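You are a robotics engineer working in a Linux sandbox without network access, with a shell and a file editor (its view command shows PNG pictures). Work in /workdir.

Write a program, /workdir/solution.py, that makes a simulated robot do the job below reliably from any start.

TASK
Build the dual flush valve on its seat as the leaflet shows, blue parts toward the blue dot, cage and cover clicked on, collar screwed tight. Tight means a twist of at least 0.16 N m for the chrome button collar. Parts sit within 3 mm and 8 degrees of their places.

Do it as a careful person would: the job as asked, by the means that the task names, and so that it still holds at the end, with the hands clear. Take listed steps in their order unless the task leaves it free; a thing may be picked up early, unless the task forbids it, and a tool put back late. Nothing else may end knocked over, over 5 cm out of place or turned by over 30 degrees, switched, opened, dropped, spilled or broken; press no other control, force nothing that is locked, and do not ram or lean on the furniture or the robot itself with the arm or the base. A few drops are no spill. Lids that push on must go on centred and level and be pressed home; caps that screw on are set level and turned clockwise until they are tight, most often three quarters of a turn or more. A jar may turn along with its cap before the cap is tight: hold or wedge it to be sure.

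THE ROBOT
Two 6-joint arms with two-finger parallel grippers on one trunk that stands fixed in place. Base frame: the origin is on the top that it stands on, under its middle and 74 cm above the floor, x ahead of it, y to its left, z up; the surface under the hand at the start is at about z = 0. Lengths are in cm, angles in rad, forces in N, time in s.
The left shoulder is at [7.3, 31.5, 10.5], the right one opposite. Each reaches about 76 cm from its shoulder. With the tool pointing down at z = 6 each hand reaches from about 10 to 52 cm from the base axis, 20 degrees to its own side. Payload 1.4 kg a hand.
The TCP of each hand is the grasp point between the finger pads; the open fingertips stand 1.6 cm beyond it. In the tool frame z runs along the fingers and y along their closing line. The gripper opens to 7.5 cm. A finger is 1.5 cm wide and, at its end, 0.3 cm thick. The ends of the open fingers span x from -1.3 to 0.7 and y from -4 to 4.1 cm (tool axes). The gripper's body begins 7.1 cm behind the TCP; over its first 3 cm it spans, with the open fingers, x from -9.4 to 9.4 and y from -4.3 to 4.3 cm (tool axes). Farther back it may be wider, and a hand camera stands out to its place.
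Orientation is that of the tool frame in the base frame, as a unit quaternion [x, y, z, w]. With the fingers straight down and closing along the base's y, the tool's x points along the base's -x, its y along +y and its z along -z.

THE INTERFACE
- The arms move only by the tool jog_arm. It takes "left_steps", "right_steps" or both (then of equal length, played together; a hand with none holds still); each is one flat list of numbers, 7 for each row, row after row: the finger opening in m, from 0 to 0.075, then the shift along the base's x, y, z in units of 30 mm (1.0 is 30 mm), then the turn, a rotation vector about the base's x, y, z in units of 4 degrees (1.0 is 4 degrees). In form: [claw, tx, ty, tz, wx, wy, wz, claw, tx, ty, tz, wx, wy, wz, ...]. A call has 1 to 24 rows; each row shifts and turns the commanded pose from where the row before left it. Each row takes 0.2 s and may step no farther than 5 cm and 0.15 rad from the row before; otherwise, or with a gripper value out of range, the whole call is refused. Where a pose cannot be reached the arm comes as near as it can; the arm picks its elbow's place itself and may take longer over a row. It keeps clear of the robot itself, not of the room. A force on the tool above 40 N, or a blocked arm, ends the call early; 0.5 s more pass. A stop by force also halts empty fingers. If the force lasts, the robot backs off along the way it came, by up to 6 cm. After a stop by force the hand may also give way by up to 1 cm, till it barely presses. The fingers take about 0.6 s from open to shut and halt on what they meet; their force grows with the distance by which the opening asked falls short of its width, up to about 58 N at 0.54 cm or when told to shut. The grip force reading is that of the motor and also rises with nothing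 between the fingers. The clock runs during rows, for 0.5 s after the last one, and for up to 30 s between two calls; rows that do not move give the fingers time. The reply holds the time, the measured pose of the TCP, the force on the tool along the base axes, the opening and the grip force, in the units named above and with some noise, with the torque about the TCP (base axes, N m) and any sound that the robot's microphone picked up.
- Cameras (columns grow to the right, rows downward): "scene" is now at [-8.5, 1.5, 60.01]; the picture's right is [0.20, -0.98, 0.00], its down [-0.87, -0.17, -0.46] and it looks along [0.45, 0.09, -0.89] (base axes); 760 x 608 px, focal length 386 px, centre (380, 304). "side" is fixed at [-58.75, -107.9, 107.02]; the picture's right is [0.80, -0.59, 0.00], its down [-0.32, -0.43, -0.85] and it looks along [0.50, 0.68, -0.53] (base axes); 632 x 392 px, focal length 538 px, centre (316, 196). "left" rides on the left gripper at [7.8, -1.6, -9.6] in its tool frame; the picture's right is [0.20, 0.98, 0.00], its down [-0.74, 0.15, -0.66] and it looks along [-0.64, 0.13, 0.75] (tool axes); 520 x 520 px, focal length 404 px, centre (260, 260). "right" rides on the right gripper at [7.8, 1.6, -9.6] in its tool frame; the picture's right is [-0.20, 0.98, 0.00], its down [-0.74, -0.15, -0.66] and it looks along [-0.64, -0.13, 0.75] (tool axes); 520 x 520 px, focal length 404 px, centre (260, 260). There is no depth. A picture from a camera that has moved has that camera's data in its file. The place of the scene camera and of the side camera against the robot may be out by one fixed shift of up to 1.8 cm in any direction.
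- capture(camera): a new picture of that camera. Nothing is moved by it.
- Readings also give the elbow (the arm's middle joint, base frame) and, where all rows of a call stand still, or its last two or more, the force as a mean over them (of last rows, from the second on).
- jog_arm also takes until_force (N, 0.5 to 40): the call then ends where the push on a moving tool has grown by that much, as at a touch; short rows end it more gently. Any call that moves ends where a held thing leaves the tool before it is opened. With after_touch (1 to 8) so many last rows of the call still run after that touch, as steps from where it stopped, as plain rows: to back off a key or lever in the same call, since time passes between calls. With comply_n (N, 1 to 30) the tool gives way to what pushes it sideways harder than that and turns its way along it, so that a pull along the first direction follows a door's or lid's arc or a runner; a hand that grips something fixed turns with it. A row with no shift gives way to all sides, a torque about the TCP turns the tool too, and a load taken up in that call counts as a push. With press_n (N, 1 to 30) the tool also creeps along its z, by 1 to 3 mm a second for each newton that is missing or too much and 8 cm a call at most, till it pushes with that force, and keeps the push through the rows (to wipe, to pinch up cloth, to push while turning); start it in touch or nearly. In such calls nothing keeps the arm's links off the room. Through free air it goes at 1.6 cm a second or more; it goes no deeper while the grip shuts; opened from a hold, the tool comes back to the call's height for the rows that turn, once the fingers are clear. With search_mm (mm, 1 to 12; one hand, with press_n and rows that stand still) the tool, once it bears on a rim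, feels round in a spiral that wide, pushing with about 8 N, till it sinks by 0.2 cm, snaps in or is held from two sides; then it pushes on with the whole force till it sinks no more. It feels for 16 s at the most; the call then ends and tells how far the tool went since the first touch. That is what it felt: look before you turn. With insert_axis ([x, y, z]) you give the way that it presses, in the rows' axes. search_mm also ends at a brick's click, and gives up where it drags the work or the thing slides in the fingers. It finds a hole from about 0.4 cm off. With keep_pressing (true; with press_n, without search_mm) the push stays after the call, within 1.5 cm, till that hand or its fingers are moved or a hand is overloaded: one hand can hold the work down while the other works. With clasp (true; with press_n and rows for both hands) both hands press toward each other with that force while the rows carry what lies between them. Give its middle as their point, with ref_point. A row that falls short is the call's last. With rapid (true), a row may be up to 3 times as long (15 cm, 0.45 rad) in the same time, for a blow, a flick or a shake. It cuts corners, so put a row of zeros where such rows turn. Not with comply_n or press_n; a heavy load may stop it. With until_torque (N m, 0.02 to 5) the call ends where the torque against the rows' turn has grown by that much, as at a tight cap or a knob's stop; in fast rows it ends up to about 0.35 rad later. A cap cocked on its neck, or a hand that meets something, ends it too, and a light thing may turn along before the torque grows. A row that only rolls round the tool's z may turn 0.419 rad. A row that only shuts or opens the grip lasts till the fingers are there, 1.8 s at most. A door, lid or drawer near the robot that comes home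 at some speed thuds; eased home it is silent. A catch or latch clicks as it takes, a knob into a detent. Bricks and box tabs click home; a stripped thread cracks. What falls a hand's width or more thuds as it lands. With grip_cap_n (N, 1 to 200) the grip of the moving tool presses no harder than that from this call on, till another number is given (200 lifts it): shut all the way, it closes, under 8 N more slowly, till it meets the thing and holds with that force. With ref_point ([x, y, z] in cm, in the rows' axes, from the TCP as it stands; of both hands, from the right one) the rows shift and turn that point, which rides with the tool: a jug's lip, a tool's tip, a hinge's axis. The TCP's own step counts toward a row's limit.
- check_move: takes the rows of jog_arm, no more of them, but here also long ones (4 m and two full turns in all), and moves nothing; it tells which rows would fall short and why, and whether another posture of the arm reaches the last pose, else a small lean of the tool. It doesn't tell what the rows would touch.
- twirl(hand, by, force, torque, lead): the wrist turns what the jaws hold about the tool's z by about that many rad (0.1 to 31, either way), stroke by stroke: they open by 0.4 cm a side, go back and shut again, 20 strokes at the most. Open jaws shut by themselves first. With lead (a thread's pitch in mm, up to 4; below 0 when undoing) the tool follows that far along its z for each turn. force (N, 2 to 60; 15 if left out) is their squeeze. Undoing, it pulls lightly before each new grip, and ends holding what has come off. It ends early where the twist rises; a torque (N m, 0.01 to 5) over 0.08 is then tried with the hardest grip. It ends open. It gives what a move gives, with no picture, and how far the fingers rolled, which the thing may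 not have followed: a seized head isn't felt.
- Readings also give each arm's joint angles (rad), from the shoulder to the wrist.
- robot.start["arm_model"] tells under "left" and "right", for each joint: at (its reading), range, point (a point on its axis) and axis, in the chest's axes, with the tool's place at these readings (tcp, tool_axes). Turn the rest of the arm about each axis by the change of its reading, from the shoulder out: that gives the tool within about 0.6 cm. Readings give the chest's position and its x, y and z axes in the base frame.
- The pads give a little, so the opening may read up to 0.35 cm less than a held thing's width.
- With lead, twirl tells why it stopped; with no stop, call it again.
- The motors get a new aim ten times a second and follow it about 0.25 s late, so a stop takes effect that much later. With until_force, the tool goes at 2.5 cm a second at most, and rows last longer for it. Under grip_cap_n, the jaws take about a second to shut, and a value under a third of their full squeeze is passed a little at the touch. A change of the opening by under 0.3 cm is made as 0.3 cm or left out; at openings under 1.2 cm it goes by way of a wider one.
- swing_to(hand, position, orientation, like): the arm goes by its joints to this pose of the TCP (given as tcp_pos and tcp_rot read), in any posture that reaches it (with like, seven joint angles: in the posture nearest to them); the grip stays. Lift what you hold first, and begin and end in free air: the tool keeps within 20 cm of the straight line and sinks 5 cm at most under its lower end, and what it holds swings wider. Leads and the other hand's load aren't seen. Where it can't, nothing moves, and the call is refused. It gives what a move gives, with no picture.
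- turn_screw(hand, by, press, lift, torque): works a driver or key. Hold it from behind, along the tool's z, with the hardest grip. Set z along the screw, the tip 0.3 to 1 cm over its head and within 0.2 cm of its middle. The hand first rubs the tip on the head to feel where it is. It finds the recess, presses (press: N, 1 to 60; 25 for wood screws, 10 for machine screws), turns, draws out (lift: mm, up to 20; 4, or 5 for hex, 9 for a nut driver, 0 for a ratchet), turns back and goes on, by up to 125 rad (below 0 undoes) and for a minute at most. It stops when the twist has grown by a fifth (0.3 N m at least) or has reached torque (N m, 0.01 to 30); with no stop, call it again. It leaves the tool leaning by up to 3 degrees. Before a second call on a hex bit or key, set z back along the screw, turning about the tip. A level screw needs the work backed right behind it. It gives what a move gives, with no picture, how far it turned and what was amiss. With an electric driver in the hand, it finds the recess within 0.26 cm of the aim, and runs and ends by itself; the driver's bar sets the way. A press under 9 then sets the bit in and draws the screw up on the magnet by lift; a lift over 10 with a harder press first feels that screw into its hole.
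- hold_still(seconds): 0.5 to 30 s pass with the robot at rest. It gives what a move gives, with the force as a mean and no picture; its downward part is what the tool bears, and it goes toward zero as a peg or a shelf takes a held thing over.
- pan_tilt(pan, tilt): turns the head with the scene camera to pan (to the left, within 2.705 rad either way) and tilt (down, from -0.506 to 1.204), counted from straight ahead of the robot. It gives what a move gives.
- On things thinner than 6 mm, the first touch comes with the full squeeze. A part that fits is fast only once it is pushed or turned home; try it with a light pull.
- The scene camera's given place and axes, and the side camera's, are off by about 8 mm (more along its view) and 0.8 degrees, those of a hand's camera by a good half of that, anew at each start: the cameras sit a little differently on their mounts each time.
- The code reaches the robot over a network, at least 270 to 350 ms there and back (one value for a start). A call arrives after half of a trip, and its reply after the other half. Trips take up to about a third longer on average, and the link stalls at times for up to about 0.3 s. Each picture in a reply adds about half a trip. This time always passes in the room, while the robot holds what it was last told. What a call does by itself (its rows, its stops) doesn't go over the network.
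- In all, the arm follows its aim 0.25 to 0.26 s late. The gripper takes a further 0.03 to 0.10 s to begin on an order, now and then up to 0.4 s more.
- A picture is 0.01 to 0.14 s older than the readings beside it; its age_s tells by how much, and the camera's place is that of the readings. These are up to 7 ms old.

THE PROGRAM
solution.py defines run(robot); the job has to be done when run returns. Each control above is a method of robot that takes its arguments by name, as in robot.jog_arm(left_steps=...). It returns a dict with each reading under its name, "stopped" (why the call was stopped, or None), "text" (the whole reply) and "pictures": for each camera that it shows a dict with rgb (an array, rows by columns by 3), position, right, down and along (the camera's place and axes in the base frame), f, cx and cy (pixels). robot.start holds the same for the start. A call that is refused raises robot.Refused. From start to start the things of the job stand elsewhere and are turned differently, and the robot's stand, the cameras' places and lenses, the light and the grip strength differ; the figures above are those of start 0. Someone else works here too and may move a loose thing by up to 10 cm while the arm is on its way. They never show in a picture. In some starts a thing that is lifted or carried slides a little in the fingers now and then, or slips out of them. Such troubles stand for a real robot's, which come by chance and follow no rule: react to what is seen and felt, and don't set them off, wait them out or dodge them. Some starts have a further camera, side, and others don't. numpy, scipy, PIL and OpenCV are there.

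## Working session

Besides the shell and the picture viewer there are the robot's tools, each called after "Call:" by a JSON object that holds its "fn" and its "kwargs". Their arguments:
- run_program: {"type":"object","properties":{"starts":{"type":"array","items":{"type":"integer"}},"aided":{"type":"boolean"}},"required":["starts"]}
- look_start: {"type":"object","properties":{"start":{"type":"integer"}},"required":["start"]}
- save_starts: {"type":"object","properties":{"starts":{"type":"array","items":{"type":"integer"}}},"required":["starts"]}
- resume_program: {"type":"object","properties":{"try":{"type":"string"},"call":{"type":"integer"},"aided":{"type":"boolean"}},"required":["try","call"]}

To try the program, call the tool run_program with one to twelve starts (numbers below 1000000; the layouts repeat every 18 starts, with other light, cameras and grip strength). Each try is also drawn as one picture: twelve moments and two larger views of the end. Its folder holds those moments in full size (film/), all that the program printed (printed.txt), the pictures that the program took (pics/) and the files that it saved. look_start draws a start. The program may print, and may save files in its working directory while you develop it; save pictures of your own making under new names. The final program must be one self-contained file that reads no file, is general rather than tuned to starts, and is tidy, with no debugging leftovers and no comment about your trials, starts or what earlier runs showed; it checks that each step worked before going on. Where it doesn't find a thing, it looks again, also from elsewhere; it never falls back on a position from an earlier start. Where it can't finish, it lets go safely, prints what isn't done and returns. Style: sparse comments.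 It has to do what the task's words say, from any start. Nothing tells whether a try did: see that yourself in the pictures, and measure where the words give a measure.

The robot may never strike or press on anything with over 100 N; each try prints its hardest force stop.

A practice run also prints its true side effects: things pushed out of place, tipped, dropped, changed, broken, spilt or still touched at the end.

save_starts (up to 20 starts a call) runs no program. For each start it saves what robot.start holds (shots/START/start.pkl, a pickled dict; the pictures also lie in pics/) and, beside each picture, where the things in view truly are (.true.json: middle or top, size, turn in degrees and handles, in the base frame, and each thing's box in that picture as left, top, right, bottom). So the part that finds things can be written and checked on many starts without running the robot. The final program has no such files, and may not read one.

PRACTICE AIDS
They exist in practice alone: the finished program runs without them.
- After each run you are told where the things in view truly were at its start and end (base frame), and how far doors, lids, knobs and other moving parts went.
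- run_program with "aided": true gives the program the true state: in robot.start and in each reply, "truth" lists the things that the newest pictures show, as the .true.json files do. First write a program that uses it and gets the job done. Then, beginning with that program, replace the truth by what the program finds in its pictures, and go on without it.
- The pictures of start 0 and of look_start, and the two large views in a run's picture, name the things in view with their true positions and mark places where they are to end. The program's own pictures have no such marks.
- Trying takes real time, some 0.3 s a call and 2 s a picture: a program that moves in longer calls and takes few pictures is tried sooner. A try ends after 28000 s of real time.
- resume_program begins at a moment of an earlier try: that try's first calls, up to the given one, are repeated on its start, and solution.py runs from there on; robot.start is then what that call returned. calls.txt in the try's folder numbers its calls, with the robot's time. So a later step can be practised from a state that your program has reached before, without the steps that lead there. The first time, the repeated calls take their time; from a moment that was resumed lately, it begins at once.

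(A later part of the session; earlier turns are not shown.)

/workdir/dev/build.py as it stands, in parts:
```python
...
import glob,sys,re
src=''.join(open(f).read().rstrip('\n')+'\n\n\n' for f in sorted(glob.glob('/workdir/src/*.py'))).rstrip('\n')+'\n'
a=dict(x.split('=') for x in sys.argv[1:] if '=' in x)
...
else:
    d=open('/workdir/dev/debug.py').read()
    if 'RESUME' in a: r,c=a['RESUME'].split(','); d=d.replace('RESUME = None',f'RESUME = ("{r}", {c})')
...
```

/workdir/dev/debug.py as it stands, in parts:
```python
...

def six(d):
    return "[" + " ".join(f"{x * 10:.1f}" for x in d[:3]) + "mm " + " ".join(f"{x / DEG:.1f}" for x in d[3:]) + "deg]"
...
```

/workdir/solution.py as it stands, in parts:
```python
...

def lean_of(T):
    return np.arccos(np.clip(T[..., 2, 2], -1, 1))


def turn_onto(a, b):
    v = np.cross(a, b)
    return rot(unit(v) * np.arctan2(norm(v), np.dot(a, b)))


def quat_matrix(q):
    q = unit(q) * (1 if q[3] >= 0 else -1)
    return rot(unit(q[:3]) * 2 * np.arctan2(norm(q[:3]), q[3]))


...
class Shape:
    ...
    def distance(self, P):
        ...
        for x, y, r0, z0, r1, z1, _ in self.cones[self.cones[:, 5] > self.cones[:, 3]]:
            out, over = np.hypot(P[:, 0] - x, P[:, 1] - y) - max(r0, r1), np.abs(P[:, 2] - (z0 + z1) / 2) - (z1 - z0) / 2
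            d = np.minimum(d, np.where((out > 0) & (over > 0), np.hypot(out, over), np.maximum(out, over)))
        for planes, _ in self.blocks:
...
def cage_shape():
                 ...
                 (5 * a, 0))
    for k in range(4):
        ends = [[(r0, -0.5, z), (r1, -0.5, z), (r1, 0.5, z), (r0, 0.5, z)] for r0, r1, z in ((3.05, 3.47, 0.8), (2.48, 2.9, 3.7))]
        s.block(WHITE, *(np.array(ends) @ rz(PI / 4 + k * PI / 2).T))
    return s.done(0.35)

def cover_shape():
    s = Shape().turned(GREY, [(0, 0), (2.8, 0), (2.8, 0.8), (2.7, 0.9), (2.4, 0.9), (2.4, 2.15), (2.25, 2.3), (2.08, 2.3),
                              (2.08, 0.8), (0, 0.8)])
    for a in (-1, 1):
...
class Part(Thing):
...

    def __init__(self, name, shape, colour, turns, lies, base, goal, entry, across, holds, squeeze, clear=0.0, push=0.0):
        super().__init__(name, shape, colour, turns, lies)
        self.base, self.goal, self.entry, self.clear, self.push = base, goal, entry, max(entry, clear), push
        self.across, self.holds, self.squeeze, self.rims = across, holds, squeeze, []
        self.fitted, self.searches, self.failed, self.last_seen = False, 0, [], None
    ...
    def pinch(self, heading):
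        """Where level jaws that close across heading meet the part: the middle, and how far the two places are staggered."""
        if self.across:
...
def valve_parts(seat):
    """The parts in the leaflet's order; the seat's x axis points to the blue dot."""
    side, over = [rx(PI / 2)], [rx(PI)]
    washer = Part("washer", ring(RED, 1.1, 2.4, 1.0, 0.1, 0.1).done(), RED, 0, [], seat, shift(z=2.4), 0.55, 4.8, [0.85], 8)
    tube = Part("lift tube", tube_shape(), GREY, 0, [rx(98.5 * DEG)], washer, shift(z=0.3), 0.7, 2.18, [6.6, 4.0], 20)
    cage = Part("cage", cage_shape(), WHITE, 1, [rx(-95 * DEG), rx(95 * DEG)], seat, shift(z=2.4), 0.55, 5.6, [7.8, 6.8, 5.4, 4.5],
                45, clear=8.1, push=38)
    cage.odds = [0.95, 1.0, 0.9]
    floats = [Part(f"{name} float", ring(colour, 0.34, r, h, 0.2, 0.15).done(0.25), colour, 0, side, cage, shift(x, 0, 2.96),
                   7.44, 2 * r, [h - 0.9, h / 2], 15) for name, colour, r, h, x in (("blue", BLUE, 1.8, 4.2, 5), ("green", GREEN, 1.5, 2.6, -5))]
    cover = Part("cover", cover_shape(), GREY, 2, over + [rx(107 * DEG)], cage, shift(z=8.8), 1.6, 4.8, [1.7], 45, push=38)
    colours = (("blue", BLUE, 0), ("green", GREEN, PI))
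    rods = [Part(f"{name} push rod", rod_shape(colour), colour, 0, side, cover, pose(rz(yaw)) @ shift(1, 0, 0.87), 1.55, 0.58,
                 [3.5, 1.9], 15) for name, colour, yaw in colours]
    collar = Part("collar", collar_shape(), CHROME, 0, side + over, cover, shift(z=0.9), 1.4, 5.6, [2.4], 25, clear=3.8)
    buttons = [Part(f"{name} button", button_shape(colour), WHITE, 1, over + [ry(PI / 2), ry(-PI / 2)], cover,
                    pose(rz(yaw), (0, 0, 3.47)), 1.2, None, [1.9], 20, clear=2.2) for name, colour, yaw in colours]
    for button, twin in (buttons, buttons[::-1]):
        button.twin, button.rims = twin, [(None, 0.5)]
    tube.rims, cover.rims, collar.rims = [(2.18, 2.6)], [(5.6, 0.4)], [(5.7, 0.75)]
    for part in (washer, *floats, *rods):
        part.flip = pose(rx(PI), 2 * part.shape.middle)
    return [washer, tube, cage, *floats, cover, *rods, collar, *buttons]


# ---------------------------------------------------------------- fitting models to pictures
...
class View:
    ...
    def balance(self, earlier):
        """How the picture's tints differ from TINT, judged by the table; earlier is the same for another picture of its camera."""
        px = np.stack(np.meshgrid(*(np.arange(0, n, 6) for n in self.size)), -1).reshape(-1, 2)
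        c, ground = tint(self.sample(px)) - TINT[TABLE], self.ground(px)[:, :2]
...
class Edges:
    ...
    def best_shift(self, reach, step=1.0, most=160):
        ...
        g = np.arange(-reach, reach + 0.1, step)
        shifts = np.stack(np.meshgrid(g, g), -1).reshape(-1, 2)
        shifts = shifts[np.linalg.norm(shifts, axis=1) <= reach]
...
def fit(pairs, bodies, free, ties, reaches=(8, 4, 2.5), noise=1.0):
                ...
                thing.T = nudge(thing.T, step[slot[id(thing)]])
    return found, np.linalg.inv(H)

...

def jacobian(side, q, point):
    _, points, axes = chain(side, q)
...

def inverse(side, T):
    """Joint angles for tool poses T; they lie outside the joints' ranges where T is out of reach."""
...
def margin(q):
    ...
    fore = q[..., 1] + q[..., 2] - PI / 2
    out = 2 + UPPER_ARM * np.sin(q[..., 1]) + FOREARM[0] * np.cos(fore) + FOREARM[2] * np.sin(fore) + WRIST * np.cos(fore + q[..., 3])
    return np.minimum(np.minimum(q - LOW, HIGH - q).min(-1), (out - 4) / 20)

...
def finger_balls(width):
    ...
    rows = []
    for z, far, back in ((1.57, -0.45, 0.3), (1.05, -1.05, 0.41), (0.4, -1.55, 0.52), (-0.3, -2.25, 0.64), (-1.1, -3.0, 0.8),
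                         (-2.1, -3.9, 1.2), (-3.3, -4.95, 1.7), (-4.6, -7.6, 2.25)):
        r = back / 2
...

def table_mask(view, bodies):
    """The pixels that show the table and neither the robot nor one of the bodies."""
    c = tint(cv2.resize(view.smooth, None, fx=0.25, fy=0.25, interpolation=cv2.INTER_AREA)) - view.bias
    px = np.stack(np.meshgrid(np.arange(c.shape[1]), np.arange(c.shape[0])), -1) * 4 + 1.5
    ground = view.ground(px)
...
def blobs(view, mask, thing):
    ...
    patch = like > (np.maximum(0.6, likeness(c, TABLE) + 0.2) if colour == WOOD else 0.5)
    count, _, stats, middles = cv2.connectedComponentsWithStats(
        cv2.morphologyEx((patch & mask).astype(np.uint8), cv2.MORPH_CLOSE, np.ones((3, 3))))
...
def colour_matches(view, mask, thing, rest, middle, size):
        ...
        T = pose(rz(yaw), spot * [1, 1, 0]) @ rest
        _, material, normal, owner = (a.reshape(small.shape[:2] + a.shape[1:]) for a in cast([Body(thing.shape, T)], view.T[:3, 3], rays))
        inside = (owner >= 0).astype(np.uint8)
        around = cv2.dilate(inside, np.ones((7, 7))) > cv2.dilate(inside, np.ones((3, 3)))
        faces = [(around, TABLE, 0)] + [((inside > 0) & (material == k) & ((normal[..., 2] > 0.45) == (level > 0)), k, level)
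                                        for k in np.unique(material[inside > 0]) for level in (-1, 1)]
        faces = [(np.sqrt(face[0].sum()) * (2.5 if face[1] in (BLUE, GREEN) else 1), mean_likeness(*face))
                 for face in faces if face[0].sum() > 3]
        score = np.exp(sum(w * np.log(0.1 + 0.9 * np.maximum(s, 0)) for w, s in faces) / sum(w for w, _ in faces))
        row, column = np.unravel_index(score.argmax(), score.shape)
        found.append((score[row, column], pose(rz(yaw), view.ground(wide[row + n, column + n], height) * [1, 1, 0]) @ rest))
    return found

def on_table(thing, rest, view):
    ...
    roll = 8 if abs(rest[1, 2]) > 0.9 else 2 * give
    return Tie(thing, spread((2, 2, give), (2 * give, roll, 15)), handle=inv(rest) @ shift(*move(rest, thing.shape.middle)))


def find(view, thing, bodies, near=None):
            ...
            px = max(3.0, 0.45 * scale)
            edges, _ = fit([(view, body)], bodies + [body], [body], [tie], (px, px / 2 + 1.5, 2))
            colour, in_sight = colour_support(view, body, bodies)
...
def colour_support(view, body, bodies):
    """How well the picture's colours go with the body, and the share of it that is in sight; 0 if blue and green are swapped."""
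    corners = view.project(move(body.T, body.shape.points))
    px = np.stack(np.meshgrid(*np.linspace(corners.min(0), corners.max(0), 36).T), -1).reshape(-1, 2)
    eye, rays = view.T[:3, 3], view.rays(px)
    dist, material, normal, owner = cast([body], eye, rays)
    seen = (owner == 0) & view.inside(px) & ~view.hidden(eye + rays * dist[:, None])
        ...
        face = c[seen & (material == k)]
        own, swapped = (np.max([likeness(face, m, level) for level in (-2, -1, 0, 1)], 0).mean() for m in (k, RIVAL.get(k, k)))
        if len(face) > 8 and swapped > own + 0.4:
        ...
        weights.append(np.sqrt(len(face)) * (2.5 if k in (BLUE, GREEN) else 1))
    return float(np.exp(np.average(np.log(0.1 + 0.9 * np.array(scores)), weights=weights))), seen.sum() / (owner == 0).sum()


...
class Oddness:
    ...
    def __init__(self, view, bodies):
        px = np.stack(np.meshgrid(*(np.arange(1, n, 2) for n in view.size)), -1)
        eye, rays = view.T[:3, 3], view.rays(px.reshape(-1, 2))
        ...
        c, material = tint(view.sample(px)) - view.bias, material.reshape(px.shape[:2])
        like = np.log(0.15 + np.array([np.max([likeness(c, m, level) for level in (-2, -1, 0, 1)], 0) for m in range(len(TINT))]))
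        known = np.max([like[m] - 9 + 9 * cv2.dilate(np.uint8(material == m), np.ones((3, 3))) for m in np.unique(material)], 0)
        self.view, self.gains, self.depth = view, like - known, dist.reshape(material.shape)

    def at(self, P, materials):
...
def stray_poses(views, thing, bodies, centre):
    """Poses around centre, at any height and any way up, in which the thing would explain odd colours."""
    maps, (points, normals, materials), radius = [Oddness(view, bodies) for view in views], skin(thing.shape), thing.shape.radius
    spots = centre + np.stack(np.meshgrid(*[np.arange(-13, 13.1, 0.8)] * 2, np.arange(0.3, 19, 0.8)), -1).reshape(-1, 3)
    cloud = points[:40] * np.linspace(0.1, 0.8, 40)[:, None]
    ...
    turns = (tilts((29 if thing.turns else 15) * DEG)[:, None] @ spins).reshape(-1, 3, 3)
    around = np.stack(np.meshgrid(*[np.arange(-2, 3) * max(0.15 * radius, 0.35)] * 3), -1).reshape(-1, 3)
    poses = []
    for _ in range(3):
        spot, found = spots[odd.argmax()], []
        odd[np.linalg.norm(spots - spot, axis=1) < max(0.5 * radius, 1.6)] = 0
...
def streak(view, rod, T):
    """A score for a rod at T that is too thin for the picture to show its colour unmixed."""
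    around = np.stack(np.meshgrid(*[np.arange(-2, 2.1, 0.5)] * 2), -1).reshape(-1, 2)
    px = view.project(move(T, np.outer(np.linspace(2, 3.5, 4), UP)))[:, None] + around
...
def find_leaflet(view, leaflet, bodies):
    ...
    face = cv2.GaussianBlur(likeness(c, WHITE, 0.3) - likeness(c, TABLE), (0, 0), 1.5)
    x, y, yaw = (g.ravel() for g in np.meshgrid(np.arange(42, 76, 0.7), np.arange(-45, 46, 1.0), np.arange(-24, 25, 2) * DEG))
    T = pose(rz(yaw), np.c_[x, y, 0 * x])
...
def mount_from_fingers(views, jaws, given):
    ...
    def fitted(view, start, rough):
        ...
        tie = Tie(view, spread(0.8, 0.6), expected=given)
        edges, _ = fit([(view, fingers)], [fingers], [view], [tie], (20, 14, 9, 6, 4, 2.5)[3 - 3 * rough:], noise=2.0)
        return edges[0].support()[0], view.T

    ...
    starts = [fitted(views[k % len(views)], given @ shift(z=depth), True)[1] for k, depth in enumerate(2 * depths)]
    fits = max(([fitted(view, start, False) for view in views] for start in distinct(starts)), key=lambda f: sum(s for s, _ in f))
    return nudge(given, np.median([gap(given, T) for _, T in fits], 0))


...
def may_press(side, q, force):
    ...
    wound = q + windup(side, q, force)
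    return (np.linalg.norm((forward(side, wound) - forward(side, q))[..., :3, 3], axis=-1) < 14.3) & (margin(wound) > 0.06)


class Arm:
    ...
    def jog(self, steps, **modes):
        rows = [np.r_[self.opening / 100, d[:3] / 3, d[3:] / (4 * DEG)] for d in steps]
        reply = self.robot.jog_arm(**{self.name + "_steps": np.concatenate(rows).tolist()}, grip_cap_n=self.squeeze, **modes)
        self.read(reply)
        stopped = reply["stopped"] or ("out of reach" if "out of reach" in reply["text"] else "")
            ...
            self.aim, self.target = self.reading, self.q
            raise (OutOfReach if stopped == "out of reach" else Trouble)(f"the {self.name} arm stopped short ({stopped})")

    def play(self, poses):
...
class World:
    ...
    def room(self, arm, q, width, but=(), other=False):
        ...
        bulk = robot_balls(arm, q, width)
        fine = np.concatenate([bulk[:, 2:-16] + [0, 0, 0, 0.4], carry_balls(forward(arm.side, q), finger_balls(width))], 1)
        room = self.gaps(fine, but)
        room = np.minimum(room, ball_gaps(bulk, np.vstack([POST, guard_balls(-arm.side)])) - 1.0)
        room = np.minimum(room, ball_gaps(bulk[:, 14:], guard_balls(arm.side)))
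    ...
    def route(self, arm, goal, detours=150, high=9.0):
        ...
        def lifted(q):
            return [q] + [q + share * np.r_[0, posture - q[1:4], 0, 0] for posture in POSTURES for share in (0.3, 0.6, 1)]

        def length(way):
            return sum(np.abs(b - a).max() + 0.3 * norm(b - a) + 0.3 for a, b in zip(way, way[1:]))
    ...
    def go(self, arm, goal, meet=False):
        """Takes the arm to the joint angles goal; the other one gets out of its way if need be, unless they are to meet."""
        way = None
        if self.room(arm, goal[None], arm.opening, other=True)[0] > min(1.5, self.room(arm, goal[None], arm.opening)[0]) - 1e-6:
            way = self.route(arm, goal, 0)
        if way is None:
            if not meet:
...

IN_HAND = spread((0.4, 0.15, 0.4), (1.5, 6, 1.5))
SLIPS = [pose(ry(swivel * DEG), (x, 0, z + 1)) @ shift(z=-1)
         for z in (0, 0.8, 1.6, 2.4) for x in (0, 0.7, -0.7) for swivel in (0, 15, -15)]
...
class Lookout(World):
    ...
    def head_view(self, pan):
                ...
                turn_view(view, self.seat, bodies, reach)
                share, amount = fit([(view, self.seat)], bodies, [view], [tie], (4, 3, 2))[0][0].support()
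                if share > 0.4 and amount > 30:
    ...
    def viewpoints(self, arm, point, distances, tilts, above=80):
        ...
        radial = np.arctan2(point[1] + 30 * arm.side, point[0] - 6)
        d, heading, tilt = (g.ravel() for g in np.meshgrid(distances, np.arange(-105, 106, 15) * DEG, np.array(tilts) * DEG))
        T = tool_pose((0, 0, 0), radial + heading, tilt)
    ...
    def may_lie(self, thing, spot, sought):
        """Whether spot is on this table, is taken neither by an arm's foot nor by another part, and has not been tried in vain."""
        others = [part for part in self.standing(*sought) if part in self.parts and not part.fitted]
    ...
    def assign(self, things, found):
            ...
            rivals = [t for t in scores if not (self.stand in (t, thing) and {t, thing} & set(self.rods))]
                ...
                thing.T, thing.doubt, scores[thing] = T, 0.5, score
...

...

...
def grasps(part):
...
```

```bash
cd /workdir/dev && cat > e22.py <<'EOF'
from sub import *
import re, glob
# a
sub('a','''def lean_of(T):
    return np.arccos(np.clip(T[..., 2, 2], -1, 1))


''','')
sub('dev/debug.py','''def six(d):''','''def lean_of(T):
    return np.arccos(np.clip(T[..., 2, 2], -1, 1))


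real_fit = fit


def fit(*a, **k):
    DEV["edges"] = real_fit(*a, **k)
    return DEV["edges"]


def six(d):''')
sub('a','''def turn_onto(a, b):''','''def grid(*axes):
    return np.stack(np.meshgrid(*axes), -1)


def combinations(*axes):
    """Every way of taking one value from each axis, as one flat array for each axis."""
    return [g.ravel() for g in np.meshgrid(*axes)]


def turn_onto(a, b):''')
# b
sub('b','''            out, over = np.hypot(P[:, 0] - x, P[:, 1] - y) - max(r0, r1), np.abs(P[:, 2] - (z0 + z1) / 2) - (z1 - z0) / 2
''','''            out = np.hypot(P[:, 0] - x, P[:, 1] - y) - max(r0, r1)
            over = np.abs(P[:, 2] - (z0 + z1) / 2) - (z1 - z0) / 2
''')
# c
sub('c','''    for k in range(4):
        ends = [[(r0, -0.5, z), (r1, -0.5, z), (r1, 0.5, z), (r0, 0.5, z)] for r0, r1, z in ((3.05, 3.47, 0.8), (2.48, 2.9, 3.7))]
        s.block(WHITE, *(np.array(ends) @ rz(PI / 4 + k * PI / 2).T))
''','''    strut = np.array([[(r0, -0.5, z), (r1, -0.5, z), (r1, 0.5, z), (r0, 0.5, z)]
                      for r0, r1, z in ((3.05, 3.47, 0.8), (2.48, 2.9, 3.7))])
    for k in range(4):
        s.block(WHITE, *(strut @ rz(PI / 4 + k * PI / 2).T))
''')
sub('c','''(2.4, 0.9), (2.4, 2.15), (2.25, 2.3), (2.08, 2.3),
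                              (2.08, 0.8), (0, 0.8)])''','''(2.4, 0.9), (2.4, 2.15), (2.25, 2.3),
                              (2.08, 2.3), (2.08, 0.8), (0, 0.8)])''')
sub('c','''    def __init__(self, name, shape, colour, turns, lies, base, goal, entry, across, holds, squeeze, clear=0.0, push=0.0):
''','''    def __init__(self, name, shape, colour, turns, lies, base, goal, entry, across, holds, squeeze,
                 clear=0.0, push=0.0, rims=()):
''')
sub('c','across, holds, squeeze, []','across, holds, squeeze, list(rims)')
sub('c','"""Where level jaws that close across heading meet the part: the middle, and how far the two places are staggered."""',
 '"""The middle of where level jaws that close across heading meet the part, and how staggered they meet it."""')
between('c','''    side, over = [rx(PI / 2)], [rx(PI)]''','''    for part in (washer, *floats, *rods):''','''    side, over = [rx(PI / 2)], [rx(PI)]
    colours = (("blue", BLUE, 0), ("green", GREEN, PI))
    washer = Part("washer", ring(RED, 1.1, 2.4, 1.0, 0.1, 0.1).done(), RED, 0, [], seat, shift(z=2.4),
                  entry=0.55, across=4.8, holds=[0.85], squeeze=8)
    tube = Part("lift tube", tube_shape(), GREY, 0, [rx(98.5 * DEG)], washer, shift(z=0.3),
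                entry=0.7, across=2.18, holds=[6.6, 4.0], squeeze=20, rims=[(2.18, 2.6)])
    cage = Part("cage", cage_shape(), WHITE, 1, [rx(-95 * DEG), rx(95 * DEG)], seat, shift(z=2.4),
                entry=0.55, across=5.6, holds=[7.8, 6.8, 5.4, 4.5], squeeze=45, clear=8.1, push=38)
    floats = [Part(f"{name} float", ring(colour, 0.34, r, h, 0.2, 0.15).done(0.25), colour, 0, side, cage,
                   shift(x, 0, 2.96), entry=7.44, across=2 * r, holds=[h - 0.9, h / 2], squeeze=15)
              for name, colour, r, h, x in (("blue", BLUE, 1.8, 4.2, 5), ("green", GREEN, 1.5, 2.6, -5))]
    cover = Part("cover", cover_shape(), GREY, 2, over + [rx(107 * DEG)], cage, shift(z=8.8),
                 entry=1.6, across=4.8, holds=[1.7], squeeze=45, push=38, rims=[(5.6, 0.4)])
    rods = [Part(f"{name} push rod", rod_shape(colour), colour, 0, side, cover, pose(rz(yaw)) @ shift(1, 0, 0.87),
                 entry=1.55, across=0.58, holds=[3.5, 1.9], squeeze=15) for name, colour, yaw in colours]
    collar = Part("collar", collar_shape(), CHROME, 0, side + over, cover, shift(z=0.9),
                  entry=1.4, across=5.6, holds=[2.4], squeeze=25, clear=3.8, rims=[(5.7, 0.75)])
    buttons = [Part(f"{name} button", button_shape(colour), WHITE, 1, over + [ry(PI / 2), ry(-PI / 2)], cover,
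                    pose(rz(yaw), (0, 0, 3.47)), entry=1.2, across=None, holds=[1.9], squeeze=20, clear=2.2,
                    rims=[(None, 0.5)]) for name, colour, yaw in colours]
    cage.odds = [0.95, 1.0, 0.9]
    buttons[0].twin, buttons[1].twin = buttons[::-1]
''')
# d
sub('d','''"""How the picture's tints differ from TINT, judged by the table; earlier is the same for another picture of its camera."""''',
 '''"""How the picture's tints differ from TINT, judged by the table; earlier is that of an earlier picture."""''')
sub('d','return found, np.linalg.inv(H)','return found')
sub('d','np.stack(np.meshgrid(*(np.arange(0, n, 6) for n in self.size)), -1)','grid(*(np.arange(0, n, 6) for n in self.size))')
sub('d','np.stack(np.meshgrid(g, g), -1)','grid(g, g)')
# e
between('e','def jacobian(','def inverse(','')
sub('e','''    out = 2 + UPPER_ARM * np.sin(q[..., 1]) + FOREARM[0] * np.cos(fore) + FOREARM[2] * np.sin(fore) + WRIST * np.cos(fore + q[..., 3])
''','''    out = (2 + UPPER_ARM * np.sin(q[..., 1]) + FOREARM[0] * np.cos(fore) + FOREARM[2] * np.sin(fore)
           + WRIST * np.cos(fore + q[..., 3]))
''')
sub('e','''(-0.3, -2.25, 0.64), (-1.1, -3.0, 0.8),
                         (-2.1, -3.9, 1.2),''','''(-0.3, -2.25, 0.64),
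                         (-1.1, -3.0, 0.8), (-2.1, -3.9, 1.2),''')
# f
sub('f','''def table_mask(''','''def best_likeness(c, material):
    """The same for a face in any light."""
    return np.max([likeness(c, material, level) for level in (-2, -1, 0, 1)], 0)


def table_mask(''')
sub('f','np.stack(np.meshgrid(np.arange(c.shape[1]), np.arange(c.shape[0])), -1)','grid(np.arange(c.shape[1]), np.arange(c.shape[0]))')
sub('f','count, _, stats, middles =','_, _, stats, middles =')
sub('f','np.stack(np.meshgrid(g, g), -1)','grid(g, g)')
sub('f','''        _, material, normal, owner = (a.reshape(small.shape[:2] + a.shape[1:]) for a in cast([Body(thing.shape, T)], view.T[:3, 3], rays))
''','''        hits = cast([Body(thing.shape, T)], view.T[:3, 3], rays)
        _, material, normal, owner = (a.reshape(small.shape[:2] + a.shape[1:]) for a in hits)
''')
sub('f','''        faces = [(around, TABLE, 0)] + [((inside > 0) & (material == k) & ((normal[..., 2] > 0.45) == (level > 0)), k, level)
                                        for k in np.unique(material[inside > 0]) for level in (-1, 1)]
''','''        faces = [(around, TABLE, 0)]
        faces += [((inside > 0) & (material == k) & ((normal[..., 2] > 0.45) == (level > 0)), k, level)
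                  for k in np.unique(material[inside > 0]) for level in (-1, 1)]
''')
sub('f','''        found.append((score[row, column], pose(rz(yaw), view.ground(wide[row + n, column + n], height) * [1, 1, 0]) @ rest))
''','''        place = view.ground(wide[row + n, column + n], height) * [1, 1, 0]
        found.append((score[row, column], pose(rz(yaw), place) @ rest))
''')
sub('f','''    return Tie(thing, spread((2, 2, give), (2 * give, roll, 15)), handle=inv(rest) @ shift(*move(rest, thing.shape.middle)))
''','''    handle = inv(rest) @ shift(*move(rest, thing.shape.middle))
    return Tie(thing, spread((2, 2, give), (2 * give, roll, 15)), handle=handle)
''')
sub('f','''"""How well the picture's colours go with the body, and the share of it that is in sight; 0 if blue and green are swapped."""''',
 '''"""How well the picture's colours go with the body (0 if blue and green are swapped), and its share in sight."""''')
sub('f','np.stack(np.meshgrid(*np.linspace(corners.min(0), corners.max(0), 36).T), -1)','grid(*np.linspace(corners.min(0), corners.max(0), 36).T)')
sub('f','dist, material, normal, owner = cast([body], eye, rays)','dist, material, _, owner = cast([body], eye, rays)')
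sub('f','(np.max([likeness(face, m, level) for level in (-2, -1, 0, 1)], 0).mean() for m','(best_likeness(face, m).mean() for m')
sub('f','''    return float(np.exp(np.average(np.log(0.1 + 0.9 * np.array(scores)), weights=weights))), seen.sum() / (owner == 0).sum()
''','''    score = np.exp(np.average(np.log(0.1 + 0.9 * np.array(scores)), weights=weights))
    return float(score), seen.sum() / (owner == 0).sum()
''')
sub('f','np.stack(np.meshgrid(*(np.arange(1, n, 2) for n in view.size)), -1)','grid(*(np.arange(1, n, 2) for n in view.size))')
sub('f','np.max([likeness(c, m, level) for level in (-2, -1, 0, 1)], 0) for m in range','best_likeness(c, m) for m in range')
sub('f','''        known = np.max([like[m] - 9 + 9 * cv2.dilate(np.uint8(material == m), np.ones((3, 3))) for m in np.unique(material)], 0)
''','''        known = np.max([like[m] - 9 + 9 * cv2.dilate(np.uint8(material == m), np.ones((3, 3)))
                        for m in np.unique(material)], 0)
''')
sub('f','''    maps, (points, normals, materials), radius = [Oddness(view, bodies) for view in views], skin(thing.shape), thing.shape.radius
''','''    maps, radius = [Oddness(view, bodies) for view in views], thing.shape.radius
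    points, normals, materials = skin(thing.shape)
''')
sub('f','np.stack(np.meshgrid(*[np.arange(-13, 13.1, 0.8)] * 2, np.arange(0.3, 19, 0.8)), -1)','grid(*[np.arange(-13, 13.1, 0.8)] * 2, np.arange(0.3, 19, 0.8))')
sub('f','np.stack(np.meshgrid(*[np.arange(-2, 3) * max(0.15 * radius, 0.35)] * 3), -1)','grid(*[np.arange(-2, 3) * max(0.15 * radius, 0.35)] * 3)')
sub('f','np.stack(np.meshgrid(*[np.arange(-2, 2.1, 0.5)] * 2), -1)','grid(*[np.arange(-2, 2.1, 0.5)] * 2)')
sub('f','(g.ravel() for g in np.meshgrid(np.arange(42, 76, 0.7), np.arange(-45, 46, 1.0), np.arange(-24, 25, 2) * DEG))','combinations(np.arange(42, 76, 0.7), np.arange(-45, 46, 1.0), np.arange(-24, 25, 2) * DEG)')
sub('f','''    fits = max(([fitted(view, start, False) for view in views] for start in distinct(starts)), key=lambda f: sum(s for s, _ in f))
''','''    fits = max(([fitted(view, start, False) for view in views] for start in distinct(starts)),
               key=lambda f: sum(s for s, _ in f))
''')
# g
sub('g','''    return (np.linalg.norm((forward(side, wound) - forward(side, q))[..., :3, 3], axis=-1) < 14.3) & (margin(wound) > 0.06)
''','''    beyond = np.linalg.norm((forward(side, wound) - forward(side, q))[..., :3, 3], axis=-1)
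    return (beyond < 14.3) & (margin(wound) > 0.06)
''')
sub('g','''        rows = [np.r_[self.opening / 100, d[:3] / 3, d[3:] / (4 * DEG)] for d in steps]
        reply = self.robot.jog_arm(**{self.name + "_steps": np.concatenate(rows).tolist()}, grip_cap_n=self.squeeze, **modes)
''','''        rows = np.concatenate([np.r_[self.opening / 100, d[:3] / 3, d[3:] / (4 * DEG)] for d in steps])
        reply = self.robot.jog_arm(**{self.name + "_steps": rows.tolist()}, grip_cap_n=self.squeeze, **modes)
''')
sub('g','''            raise (OutOfReach if stopped == "out of reach" else Trouble)(f"the {self.name} arm stopped short ({stopped})")
''','''            kind = OutOfReach if stopped == "out of reach" else Trouble
            raise kind(f"the {self.name} arm stopped short ({stopped})")
''')
# h
sub('h','''        fine = np.concatenate([bulk[:, 2:-16] + [0, 0, 0, 0.4], carry_balls(forward(arm.side, q), finger_balls(width))], 1)
        room = self.gaps(fine, but)
''','''        fingers = carry_balls(forward(arm.side, q), finger_balls(width))
        room = self.gaps(np.concatenate([bulk[:, 2:-16] + [0, 0, 0, 0.4], fingers], 1), but)
''')
sub('h','''            return [q] + [q + share * np.r_[0, posture - q[1:4], 0, 0] for posture in POSTURES for share in (0.3, 0.6, 1)]
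''','''            return [q] + [q + share * np.r_[0, posture - q[1:4], 0, 0]
                          for posture in POSTURES for share in (0.3, 0.6, 1)]
''')
sub('h','"""Takes the arm to the joint angles goal; the other one gets out of its way if need be, unless they are to meet."""',
 '"""Takes the arm to the joint angles goal; the other one makes way if need be, unless they are to meet."""')
sub('h','''        way = None
        if self.room(arm, goal[None], arm.opening, other=True)[0] > min(1.5, self.room(arm, goal[None], arm.opening)[0]) - 1e-6:
            way = self.route(arm, goal, 0)
''','''        alone, together = (self.room(arm, goal[None], arm.opening, other=other)[0] for other in (False, True))
        way = self.route(arm, goal, 0) if together > min(1.5, alone) - 1e-6 else None
''')
# i
sub('i','(g.ravel() for g in np.meshgrid(distances, np.arange(-105, 106, 15) * DEG, np.array(tilts) * DEG))','combinations(distances, np.arange(-105, 106, 15) * DEG, np.array(tilts) * DEG)')
sub('i','(4, 3, 2))[0][0].support()','(4, 3, 2))[0].support()')
sub('i','''"""Whether spot is on this table, is taken neither by an arm's foot nor by another part, and has not been tried in vain."""''',
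 '''"""Whether spot is on this table, is not taken by an arm's foot or another part, and wasn't tried in vain."""''')
sub('i','''            if thing.T is None and all(norm(middle - t.middle()) > 0.5 * (t.shape.radius + thing.shape.radius) for t in rivals):
''','''            taken = any(norm(middle - t.middle()) <= 0.5 * (t.shape.radius + thing.shape.radius) for t in rivals)
            if thing.T is None and not taken:
''')
sub('i','''"""Finds where the hands' cameras sit, the joints' zero errors and the seat's place, from pictures of the seat."""''',
 '''"""Finds the hand cameras' mounts, the joints' zero errors and the seat's place, from pictures of the seat."""''')
sub('i','''                chosen.append(q[np.linalg.norm((q[:, None] - chosen) * [2, 1.5, 1.5, 1, 1.5, 0.7], axis=2).min(1).argmax()])
''','''                apart = np.linalg.norm((q[:, None] - chosen) * [2, 1.5, 1.5, 1, 1.5, 0.7], axis=2).min(1)
                chosen.append(q[apart.argmax()])
''')
sub('i','''                    edges, _ = fit([(view, body)], [body], [body], [Tie(body, spread(2, 4))], (14, 10, 6, 4, 2.5)[2 - 2 * rough:])
''','''                    reaches = (14, 10, 6, 4, 2.5) if rough else (6, 4, 2.5)
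                    edges = fit([(view, body)], [body], [body], [Tie(body, spread(2, 4))], reaches)
''')
sub('f','''        edges, _ = fit([(view, fingers)], [fingers], [view], [tie], (20, 14, 9, 6, 4, 2.5)[3 - 3 * rough:], noise=2.0)
''','''        reaches = (20, 14, 9, 6, 4, 2.5) if rough else (6, 4, 2.5)
        edges = fit([(view, fingers)], [fingers], [view], [tie], reaches, noise=2.0)
''')
sub('i','''            if np.median([norm(gap(self.seat.T, view.T @ seen)[:3]) for view, seen in sightings if view.arm is arm]) > 0.3:
''','''            misses = [norm(gap(self.seat.T, view.T @ seen)[:3]) for view, seen in sightings if view.arm is arm]
            if np.median(misses) > 0.3:
''')
sub('i','''                found += [track([view], part.shape, T @ pose(rz(roll * DEG)), bodies, spread((0.6, 0.6, 0.4), 4), 25) for roll in rolls]
''','''                found += [track([view], part.shape, T @ pose(rz(roll * DEG)), bodies, ON_TABLE, 25) for roll in rolls]
''')
sub('k','spread((0.6, 0.6, 0.4), 4), 25)','ON_TABLE, 25)')
sub('i','''IN_HAND = spread((0.4, 0.15, 0.4), (1.5, 6, 1.5))
''','''IN_HAND, ON_TABLE = spread((0.4, 0.15, 0.4), (1.5, 6, 1.5)), spread((0.6, 0.6, 0.4), 4)
''')
sub('i','''                way = self.route(arm, q[k]) if in_sight and ball_gaps(robot_balls(arm, q[k], 7.5), taken) > 4.5 else None
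''','''                suits = in_sight and ball_gaps(robot_balls(arm, q[k], 7.5), taken) > 4.5
                way = self.route(arm, q[k]) if suits else None
''')
sub('i','''                found.append((support_of(fit([(view, thing) for thing in built], bodies, [view], [tie], (8, 4))[0]), view.T))
''','''                edges = fit([(view, thing) for thing in built], bodies, [view], [tie], (8, 4))
                found.append((support_of(edges), view.T))
''')
sub('i','''            surprise = min(norm(slid / spread(0.6, 10)), 2) * (1 if len(views) > 1 else 1.3) + 5 * max(-slid[2] - 0.45, 0)
''','''            surprise = min(norm(slid / spread(0.6, 10)), 2) * (1 if len(views) > 1 else 1.3)
            surprise += 5 * max(-slid[2] - 0.45, 0)
''')
sub('i','''"""Measures the held part against the valve; gives the shift from the valve's frame to the frame the arm moves in."""''',
 '''"""Measures the held part against the valve; gives the shift from the valve's frame to the arm's own."""''')
sub('i','''        edges, _ = fit([(view, thing) for view in views for thing in built + [part]], bodies, views + [part], ties, (5, 3, 2))
''','''        fit([(view, thing) for view in views for thing in built + [part]], bodies, views + [part], ties, (5, 3, 2))
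''')
sub('i','note("held", part=part, edges=edges,','note("held", part=part, edges=DEV["edges"],')
sub('i','''"""Measures where a part that was let go sits on the valve; gives how well it shows there, and the frames' shift."""''',
 '''"""Measures a part that was let go on the valve; gives how well it shows there, and the frames' shift."""''')
sub('i','''        for T in [part.T] + [home @ shift(z=height) @ lean for height in np.arange(0, part.entry + 0.7, 0.6) for lean in LEANS]:
            part.T = T
            edges, _ = fit([(view, part) for view in views], bodies, [part], [Tie(part, spread(0.3, 6))], (12, 8, 5, 3)[not found:])
''','''        stuck = [home @ shift(z=height) @ lean for height in np.arange(0, part.entry + 0.7, 0.6) for lean in LEANS]
        for T in [part.T] + stuck:
            part.T, reaches = T, (12, 8, 5, 3) if found else (8, 5, 3)
            edges = fit([(view, part) for view in views], bodies, [part], [Tie(part, spread(0.3, 6))], reaches)
''')
sub('i','''        edges, _ = fit([(view, thing) for view in views for thing in built + [part]], bodies, views + [part], ties, (4, 3, 2))
''','''        pairs = [(view, thing) for view in views for thing in built + [part]]
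        edges = fit(pairs, bodies, views + [part], ties, (4, 3, 2))
''')
sub('i','''        starts = [part.home() @ shift(z=height) for height in np.arange(0, part.clear + 0.7, 0.8)] + [part.T] * (part.T is not None)
''','''        starts = [part.home() @ shift(z=height) for height in np.arange(0, part.clear + 0.7, 0.8)]
        starts += [part.T] * (part.T is not None)
''')
# j
sub('j','(g.ravel() for g in np.meshgrid(headings, tilts * DEG, holds, depths))','combinations(headings, tilts * DEG, holds, depths)')
sub('j','''    G = tool_pose(np.c_[x, y, hold], heading, tilt) @ shift(-0.05 - 0.3 * np.sin(2 * tilt) * (depth < 0.5), 0, depth - 1.72)
''','''    tips = shift(-0.05 - 0.3 * np.sin(2 * tilt) * (depth < 0.5), 0, depth - 1.72)
    G = tool_pose(np.c_[x, y, hold], heading, tilt) @ tips
''')
sub('j','''                usable[i, k] |= (np.abs(T[:, 2, 1]) < 0.05) & (T[:, 2, 2] < -0.45) & ((balls[..., 2] - balls[..., 3]).min(1) > 0.1)
''','''                above_table = (balls[..., 2] - balls[..., 3]).min(1) > 0.1
                usable[i, k] |= (np.abs(T[:, 2, 1]) < 0.05) & (T[:, 2, 2] < -0.45) & above_table
''')
sub('j','(g.ravel() for g in np.meshgrid(np.arange(24 if part.turns else 1) * 15 * DEG, (1, -1), depths))','combinations(np.arange(24 if part.turns else 1) * 15 * DEG, (1, -1), depths)')
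sub('j','''    return np.where(m > 0.11, 4 * np.maximum(0.3 - m, 0) + 0.5 * (q[..., 4] - PI / 2) ** 2 + 0.05 * q[..., 5] ** 2, np.inf)
''','''    cost = 4 * np.maximum(0.3 - m, 0) + 0.5 * (q[..., 4] - PI / 2) ** 2 + 0.05 * q[..., 5] ** 2
    return np.where(m > 0.11, cost, np.inf)
''')
sub('j','(g.ravel() for g in np.meshgrid(np.arange(12, 47, 2.0), np.arange(-46, 47, 2.0)))','combinations(np.arange(12, 47, 2.0), np.arange(-46, 47, 2.0))')
sub('j','''            room = np.minimum(room, thing.shape.distance(move(inv(thing.T), spots + 0.3 * UP)) - 5 * (thing is self.leaflet))
''','''            distance = thing.shape.distance(move(inv(thing.T), spots + 0.3 * UP))
            room = np.minimum(room, distance - 5 * (thing is self.leaflet))
''')
sub('j','''        poses = [(pose(rz(yaw), spot) @ rest, i) for spot in self.free_spots(part, count) for i, rest in enumerate(part.rests)
''','''        poses = [(pose(rz(yaw), spot) @ rest, i)
                 for spot in self.free_spots(part, count) for i, rest in enumerate(part.rests)
''')
sub('j','''        takes, spins = (np.array(a)[:, 0] for a in zip(*(self.table_costs(arm, part, part.T[None], G, True) for arm in self.arms)))
        homes, home_spins = (np.array(a) for a in zip(*(self.goal_costs(arm, part, G, part.push) for arm in self.arms)))
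        takes = takes + own + self.dislike(part, spins, G)
''','''        takes, spins = self.take_costs(part, G, own)
        homes, home_spins = self.fit_costs(part, G, part.push)
''')
sub('j','''        takes, spins = (np.array(a)[:, 0] for a in zip(*(self.table_costs(arm, part, part.T[None], G, True, widths + 1.4)
                                                          for arm in self.arms)))
        takes, steps = takes + own + self.dislike(part, spins, G), []
''','''        takes, spins = self.take_costs(part, G, own, widths + 1.4)
        steps = []
''')
sub('j','''    def free_spots(''','''    def take_costs(self, part, G, own, openings=None):
        """For each arm and grasp, the cost of taking the part where it is, and its best spin."""
        costs = [self.table_costs(arm, part, part.T[None], G, True, openings) for arm in self.arms]
        takes, spins = (np.array(a)[:, 0] for a in zip(*costs))
        return takes + own + self.dislike(part, spins, G), spins

    def fit_costs(self, part, G, push):
        """For each arm and grasp, the cost of fitting the part, and its best spin."""
        return [np.array(a) for a in zip(*(self.goal_costs(arm, part, G, push) for arm in self.arms))]

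    def free_spots(''')
sub('k','''costs, spins = (np.array(a) for a in zip(*(self.goal_costs(arm, part, G, push) for arm in self.arms)))''','costs, spins = self.fit_costs(part, G, push)')
sub('j','''"""How a part in the grasp held can pass to the other hand: both tools' poses and the part's in the air, and its goal."""''',
 '''"""How a part in the grasp held can pass to the other hand: both tools' poses, the part's, and its goal."""''')
sub('j','''        x, y, heading, tilt, roll = (g.ravel() for g in np.meshgrid(
            (22, 34), (-10, 0, 10), *(np.arange(*r) * DEG for r in ((0, 360, 20), (20, 125, 20), (0, 360, 30)))))
''','''        x, y, heading, tilt, roll = combinations(
            (22, 34), (-10, 0, 10), *(np.arange(*r) * DEG for r in ((0, 360, 20), (20, 125, 20), (0, 360, 30))))
''')
sub('j','''            rooms = np.min([ball_gaps(carry_balls(part.alike() @ G[g] @ shift(z=-back), hand_balls(taker.side, width)), given)
                            for back, width in ((0, opening - 2.2), (0, opening), (2, opening))], 0)
''','''            hands = [carry_balls(part.alike() @ G[g] @ shift(z=-back), hand_balls(taker.side, width))
                     for back, width in ((0, opening - 2.2), (0, opening), (2, opening))]
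            rooms = np.min([ball_gaps(hand, given) for hand in hands], 0)
''')
sub('j','''            costs = homes[g] + own[g] + strain(p).max(0) + strain(q).max(0)[:, None] + 3 * np.maximum(1 - rooms, 0) + 2 * (1 + upward)
''','''            costs = (homes[g] + own[g] + strain(p).max(0) + strain(q).max(0)[:, None]
                     + 3 * np.maximum(1 - rooms, 0) + 2 * (1 + upward))
''')
# k
sub('k','''        low, high = blocked[blocked < 0].max(initial=-PI / 2) + 3 * DEG, blocked[blocked > 0].min(initial=PI / 2) - 3 * DEG
''','''        low = blocked[blocked < 0].max(initial=-PI / 2) + 3 * DEG
        high = blocked[blocked > 0].min(initial=PI / 2) - 3 * DEG
''')
sub('k','''        for attempt in range(3):
            height, down = self.line_up(arm, watchers, home, hover, 0.06, approach)''','''        for _ in range(3):
            height, down = self.line_up(arm, watchers, home, hover, 0.06, approach)''')
sub('k','''            enough = 1.1 if part.twin else max(release + 0.2, part.entry - GUIDED, 0.75 if part.name == "collar" else 0.5)
''','''            seated = 0.75 if part.name == "collar" else 0.5
            enough = 1.1 if part.twin else max(release + 0.2, part.entry - GUIDED, seated)
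''')
sub('k','''        rooms = np.array([self.room(arm, inverse(arm.side, shift(z=[0, 0.7, 1.5, 2.5]) @ arm.T), w).min() for w in openings])
''','''        rising = inverse(arm.side, shift(z=[0, 0.7, 1.5, 2.5]) @ arm.T)
        rooms = np.array([self.room(arm, rising, opening).min() for opening in openings])
''')
sub('k','''"""After a mishap at the valve: looks whether the part lies on it, and whether the unfastened parts are still in place."""''',
 '''"""After a mishap at the valve: looks whether the part lies on it and the unfastened parts are in place."""''')
sub('k','''"""Takes the first part that is not fitted one step nearer to its place; tells whether all up to last are fitted."""''',
 '''"""Takes the first unfitted part one step nearer to its place; tells whether all up to last are fitted."""''')
sub('k','costs, spins = self.table_costs(arm, part, poses, inv(arm.grip)[None], False)','costs, _ = self.table_costs(arm, part, poses, inv(arm.grip)[None], False)')
sub('k','(g.ravel() * DEG for g in np.meshgrid(np.arange(0, 360, 20), np.arange(-30, 46, 15)))','combinations(np.arange(0, 360, 20) * DEG, np.arange(-30, 46, 15) * DEG)')
for f in glob.glob('/workdir/src/*.py'):
    s=open(f).read(); open(f,'w').write(s.replace('edges, _ = fit(','edges = fit('))
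EOF
python3 e22.py && cd .. && python3 dev/build.py final && python3 dev/lint.py && awk 'length>120 {print FNR": "$0}' solution.py; grep -n "meshgrid" solution.py; grep -n " fit(" solution.py
```

```text
2658 lines
long lines Counter()
['# log(R/G), log(G/B) and log brightness of each material in a picture balanced on the table', 'GUIDED = 1.2  # this far into its fit, a part finds its way by itself', "# The joints' friction, as half their dead band in rad, and their stiffness in N m / rad.", '# It has only rolled, which the jaws need not follow.', "# A lone button leans over its twin's place, so the twin comes in aslant and nudges it upright.", '# A finger now bears on the twin, and would twist it in opening.']
['print(f"While freeing the {arm.name} hand: {mishap}")', 'print(f"Trying again: {mishap}")', 'print("The valve is built" + (", but a catch may be open." if job.robot.clicks < job.catches() else "."))', 'print(f"Stopped: {trouble}. Not fitted: {\', \'.join(p.name for p in job.parts if not p.fitted) or \'nothing\'}.")', 'print(f"Stopped: {trouble}.")']
103:    return np.stack(np.meshgrid(*axes), -1)
108:    return [g.ravel() for g in np.meshgrid(*axes)]
737:def fit(pairs, bodies, free, ties, reaches=(8, 4, 2.5), noise=1.0):
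1001:            edges = fit([(view, body)], bodies + [body], [body], [tie], (px, px / 2 + 1.5, 2))
1039:    edges = fit([(view, body) for view in views], bodies, [body], [tie], (min(reach, 9), 5, 2.5))
1143:    fit([(view, body)], bodies + [body], [body], [on_table(body, np.eye(4), view)], (5, 3))
1175:        edges = fit([(view, fingers)], [fingers], [view], [tie], reaches, noise=2.0)
1609:                share, amount = fit([(view, self.seat)], bodies, [view], [tie], (4, 3, 2))[0].support()
1766:                    edges = fit([(view, body)], [body], [body], [Tie(body, spread(2, 4))], reaches)
1860:                edges = fit([(view, thing) for thing in built], bodies, [view], [tie], (8, 4))
1892:        fit([(view, thing) for view in views for thing in built + [part]], bodies, views + [part], ties, (5, 3, 2))
1904:            edges = fit([(view, part) for view in views], bodies, [part], [Tie(part, spread(0.3, 6))], reaches)
1911:        edges = fit(pairs, bodies, views + [part], ties, (4, 3, 2))
1923:            edges = fit([(view, body) for view in views], bodies + [body], [body], [tie], (14, 9, 5, 3, 2))
```

```bash
cd /workdir && grep -n "\bgrid\b" solution.py | grep -v "grid(" ; cat dev/replay.py; cat dev/sum.sh dev/lg.sh; ls runs | tail -14; df -h /workdir | tail -1; du -sh runs
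```

```text
"""Offline: restore a job state and serve stored pictures."""
exec(open('/workdir/dev/lib.py').read())
from PIL import Image
def load_pic(path):
    d=json.load(open(path[:-4]+'.json')); d['rgb']=np.array(Image.open(path).convert('RGB')); return d
class Fake:
    class Refused(Exception): pass
    def __init__(s,run): s.run=run; s.start=pickle.load(open(f'/workdir/runs/{run}/start.pkl','rb')); s.queue=[]
    def capture(s,camera):
        f=s.queue.pop(0); assert camera in f,(f,camera); return {'pictures':{camera:load_pic(f)},'text':''}
def restored(run,call=None):
    st=pickle.load(open(f'/workdir/runs/{run}/states.pkl','rb')); s=pickle.loads(st[call or max(st)])
    r=Fake(run); job=Job(r); names={t.name:t for t in job.things}
    for t in job.things: vars(t).update(s['things'][t.name])
    for a,d in zip(job.arms,s['arms']): vars(a).update(d); a.held=names.get(d['held'])
    job.head_error=s['head_error']; return job,r
def pic_of(run,call):
    caps=[int(l.split()[0]) for l in open(f'/workdir/runs/{run}/calls.txt') if 'capture' in l]
    fs=sorted((f for f in glob.glob(f'/workdir/runs/{run}/pics/*.png') if not os.path.basename(f).startswith('000_')),key=lambda f:int(os.path.basename(f).split('_')[0]))
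    return fs[len(fs)-len(caps)+caps.index(call)]
def looks_of(run,kind=None):
    L=pickle.load(open(f'/workdir/runs/{run}/looks.pkl','rb')); return [(c,k) for c,k in sorted(L) if kind is None or k in kind],L
_jobs={}
def at_look(run,key,L):
    s,args=pickle.loads(L[key])
    if run not in _jobs: r=Fake(run); _jobs[run]=Job(r),r
    job,r=_jobs[run]; names={t.name:t for t in job.things}|{a.name:a for a in job.arms}
    for t in job.things: vars(t).update(s['things'][t.name])
    for a,d in zip(job.arms,s['arms']):
        vars(a).update(d); a.held=names.get(d['held'])
        if d.get('bias') is not None: a.biases=[d['bias']]
    job.head_error=s['head_error']
    args=[[names.get(y) for y in x] if isinstance(x,list) else names.get(x,x) if isinstance(x,str) else x for x in args]
    r.queue=[]
    for c in (key[0]+1,key[0]+2):
        try: r.queue.append(pic_of(run,c))
        except ValueError: break
    return job,args
def views_at(run,job,calls):
    """Views of these capture calls, with the arms where the jogs left them."""
    jogs=pickle.load(open(f'/workdir/runs/{run}/jogs.pkl','rb')); r=_jobs[run][1]; r.pan_tilt=lambda **k:{'text':''}
    for c in calls:
        last=[j for j in jogs if j[0]<c][-1]
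        for a in job.arms: a.read(last[2])
        f=pic_of(run,c); r.queue=[f]
        yield c,(job.head_view(0) if 'scene' in f else job.hand_view([a for a in job.arms if a.name in f][0]))
#!/bin/bash
# sum.sh run-prefix : troubles, odd results and timing
for d in /workdir/runs/$1*; do echo "== $(basename $d) $(tail -1 $d/log.txt)"; grep "TROUBLE\|REPLY\|Error" $d/log.txt | grep -v "heard: snap'\]" | cut -c1-170 | head -${2:-14}
awk '/sunk/{n++} /result/{r++} /set down/{s++} /hover/{h++} END{print "   sunk",n,"results",r,"setdowns",s,"hovers",h}' $d/log.txt; grep "result.*button" $d/log.txt | tail -2; done
#!/bin/bash
# lg.sh run [from call]
grep -v "settle\|\] search" /workdir/runs/$1/log.txt | awk -v c=${2:-0} '{n=$1; gsub(/[][]/,"",n); if (n+0>=c || $1 !~ /^\[/) print}' | sed "s/np.float64//g; s/array//g; s/ M \[[^]]*\]//; s/, 'text': None//" | cut -c1-${3:-230}
065_start86
066_start86
067_start100
067_start101
067_start102
067_start103
067_start104
067_start105
067_start106
067_start107
067_start108
067_start109
067_start98
067_start99
/dev/vda        252G   12G   70G  15% /
9.5G	runs
```

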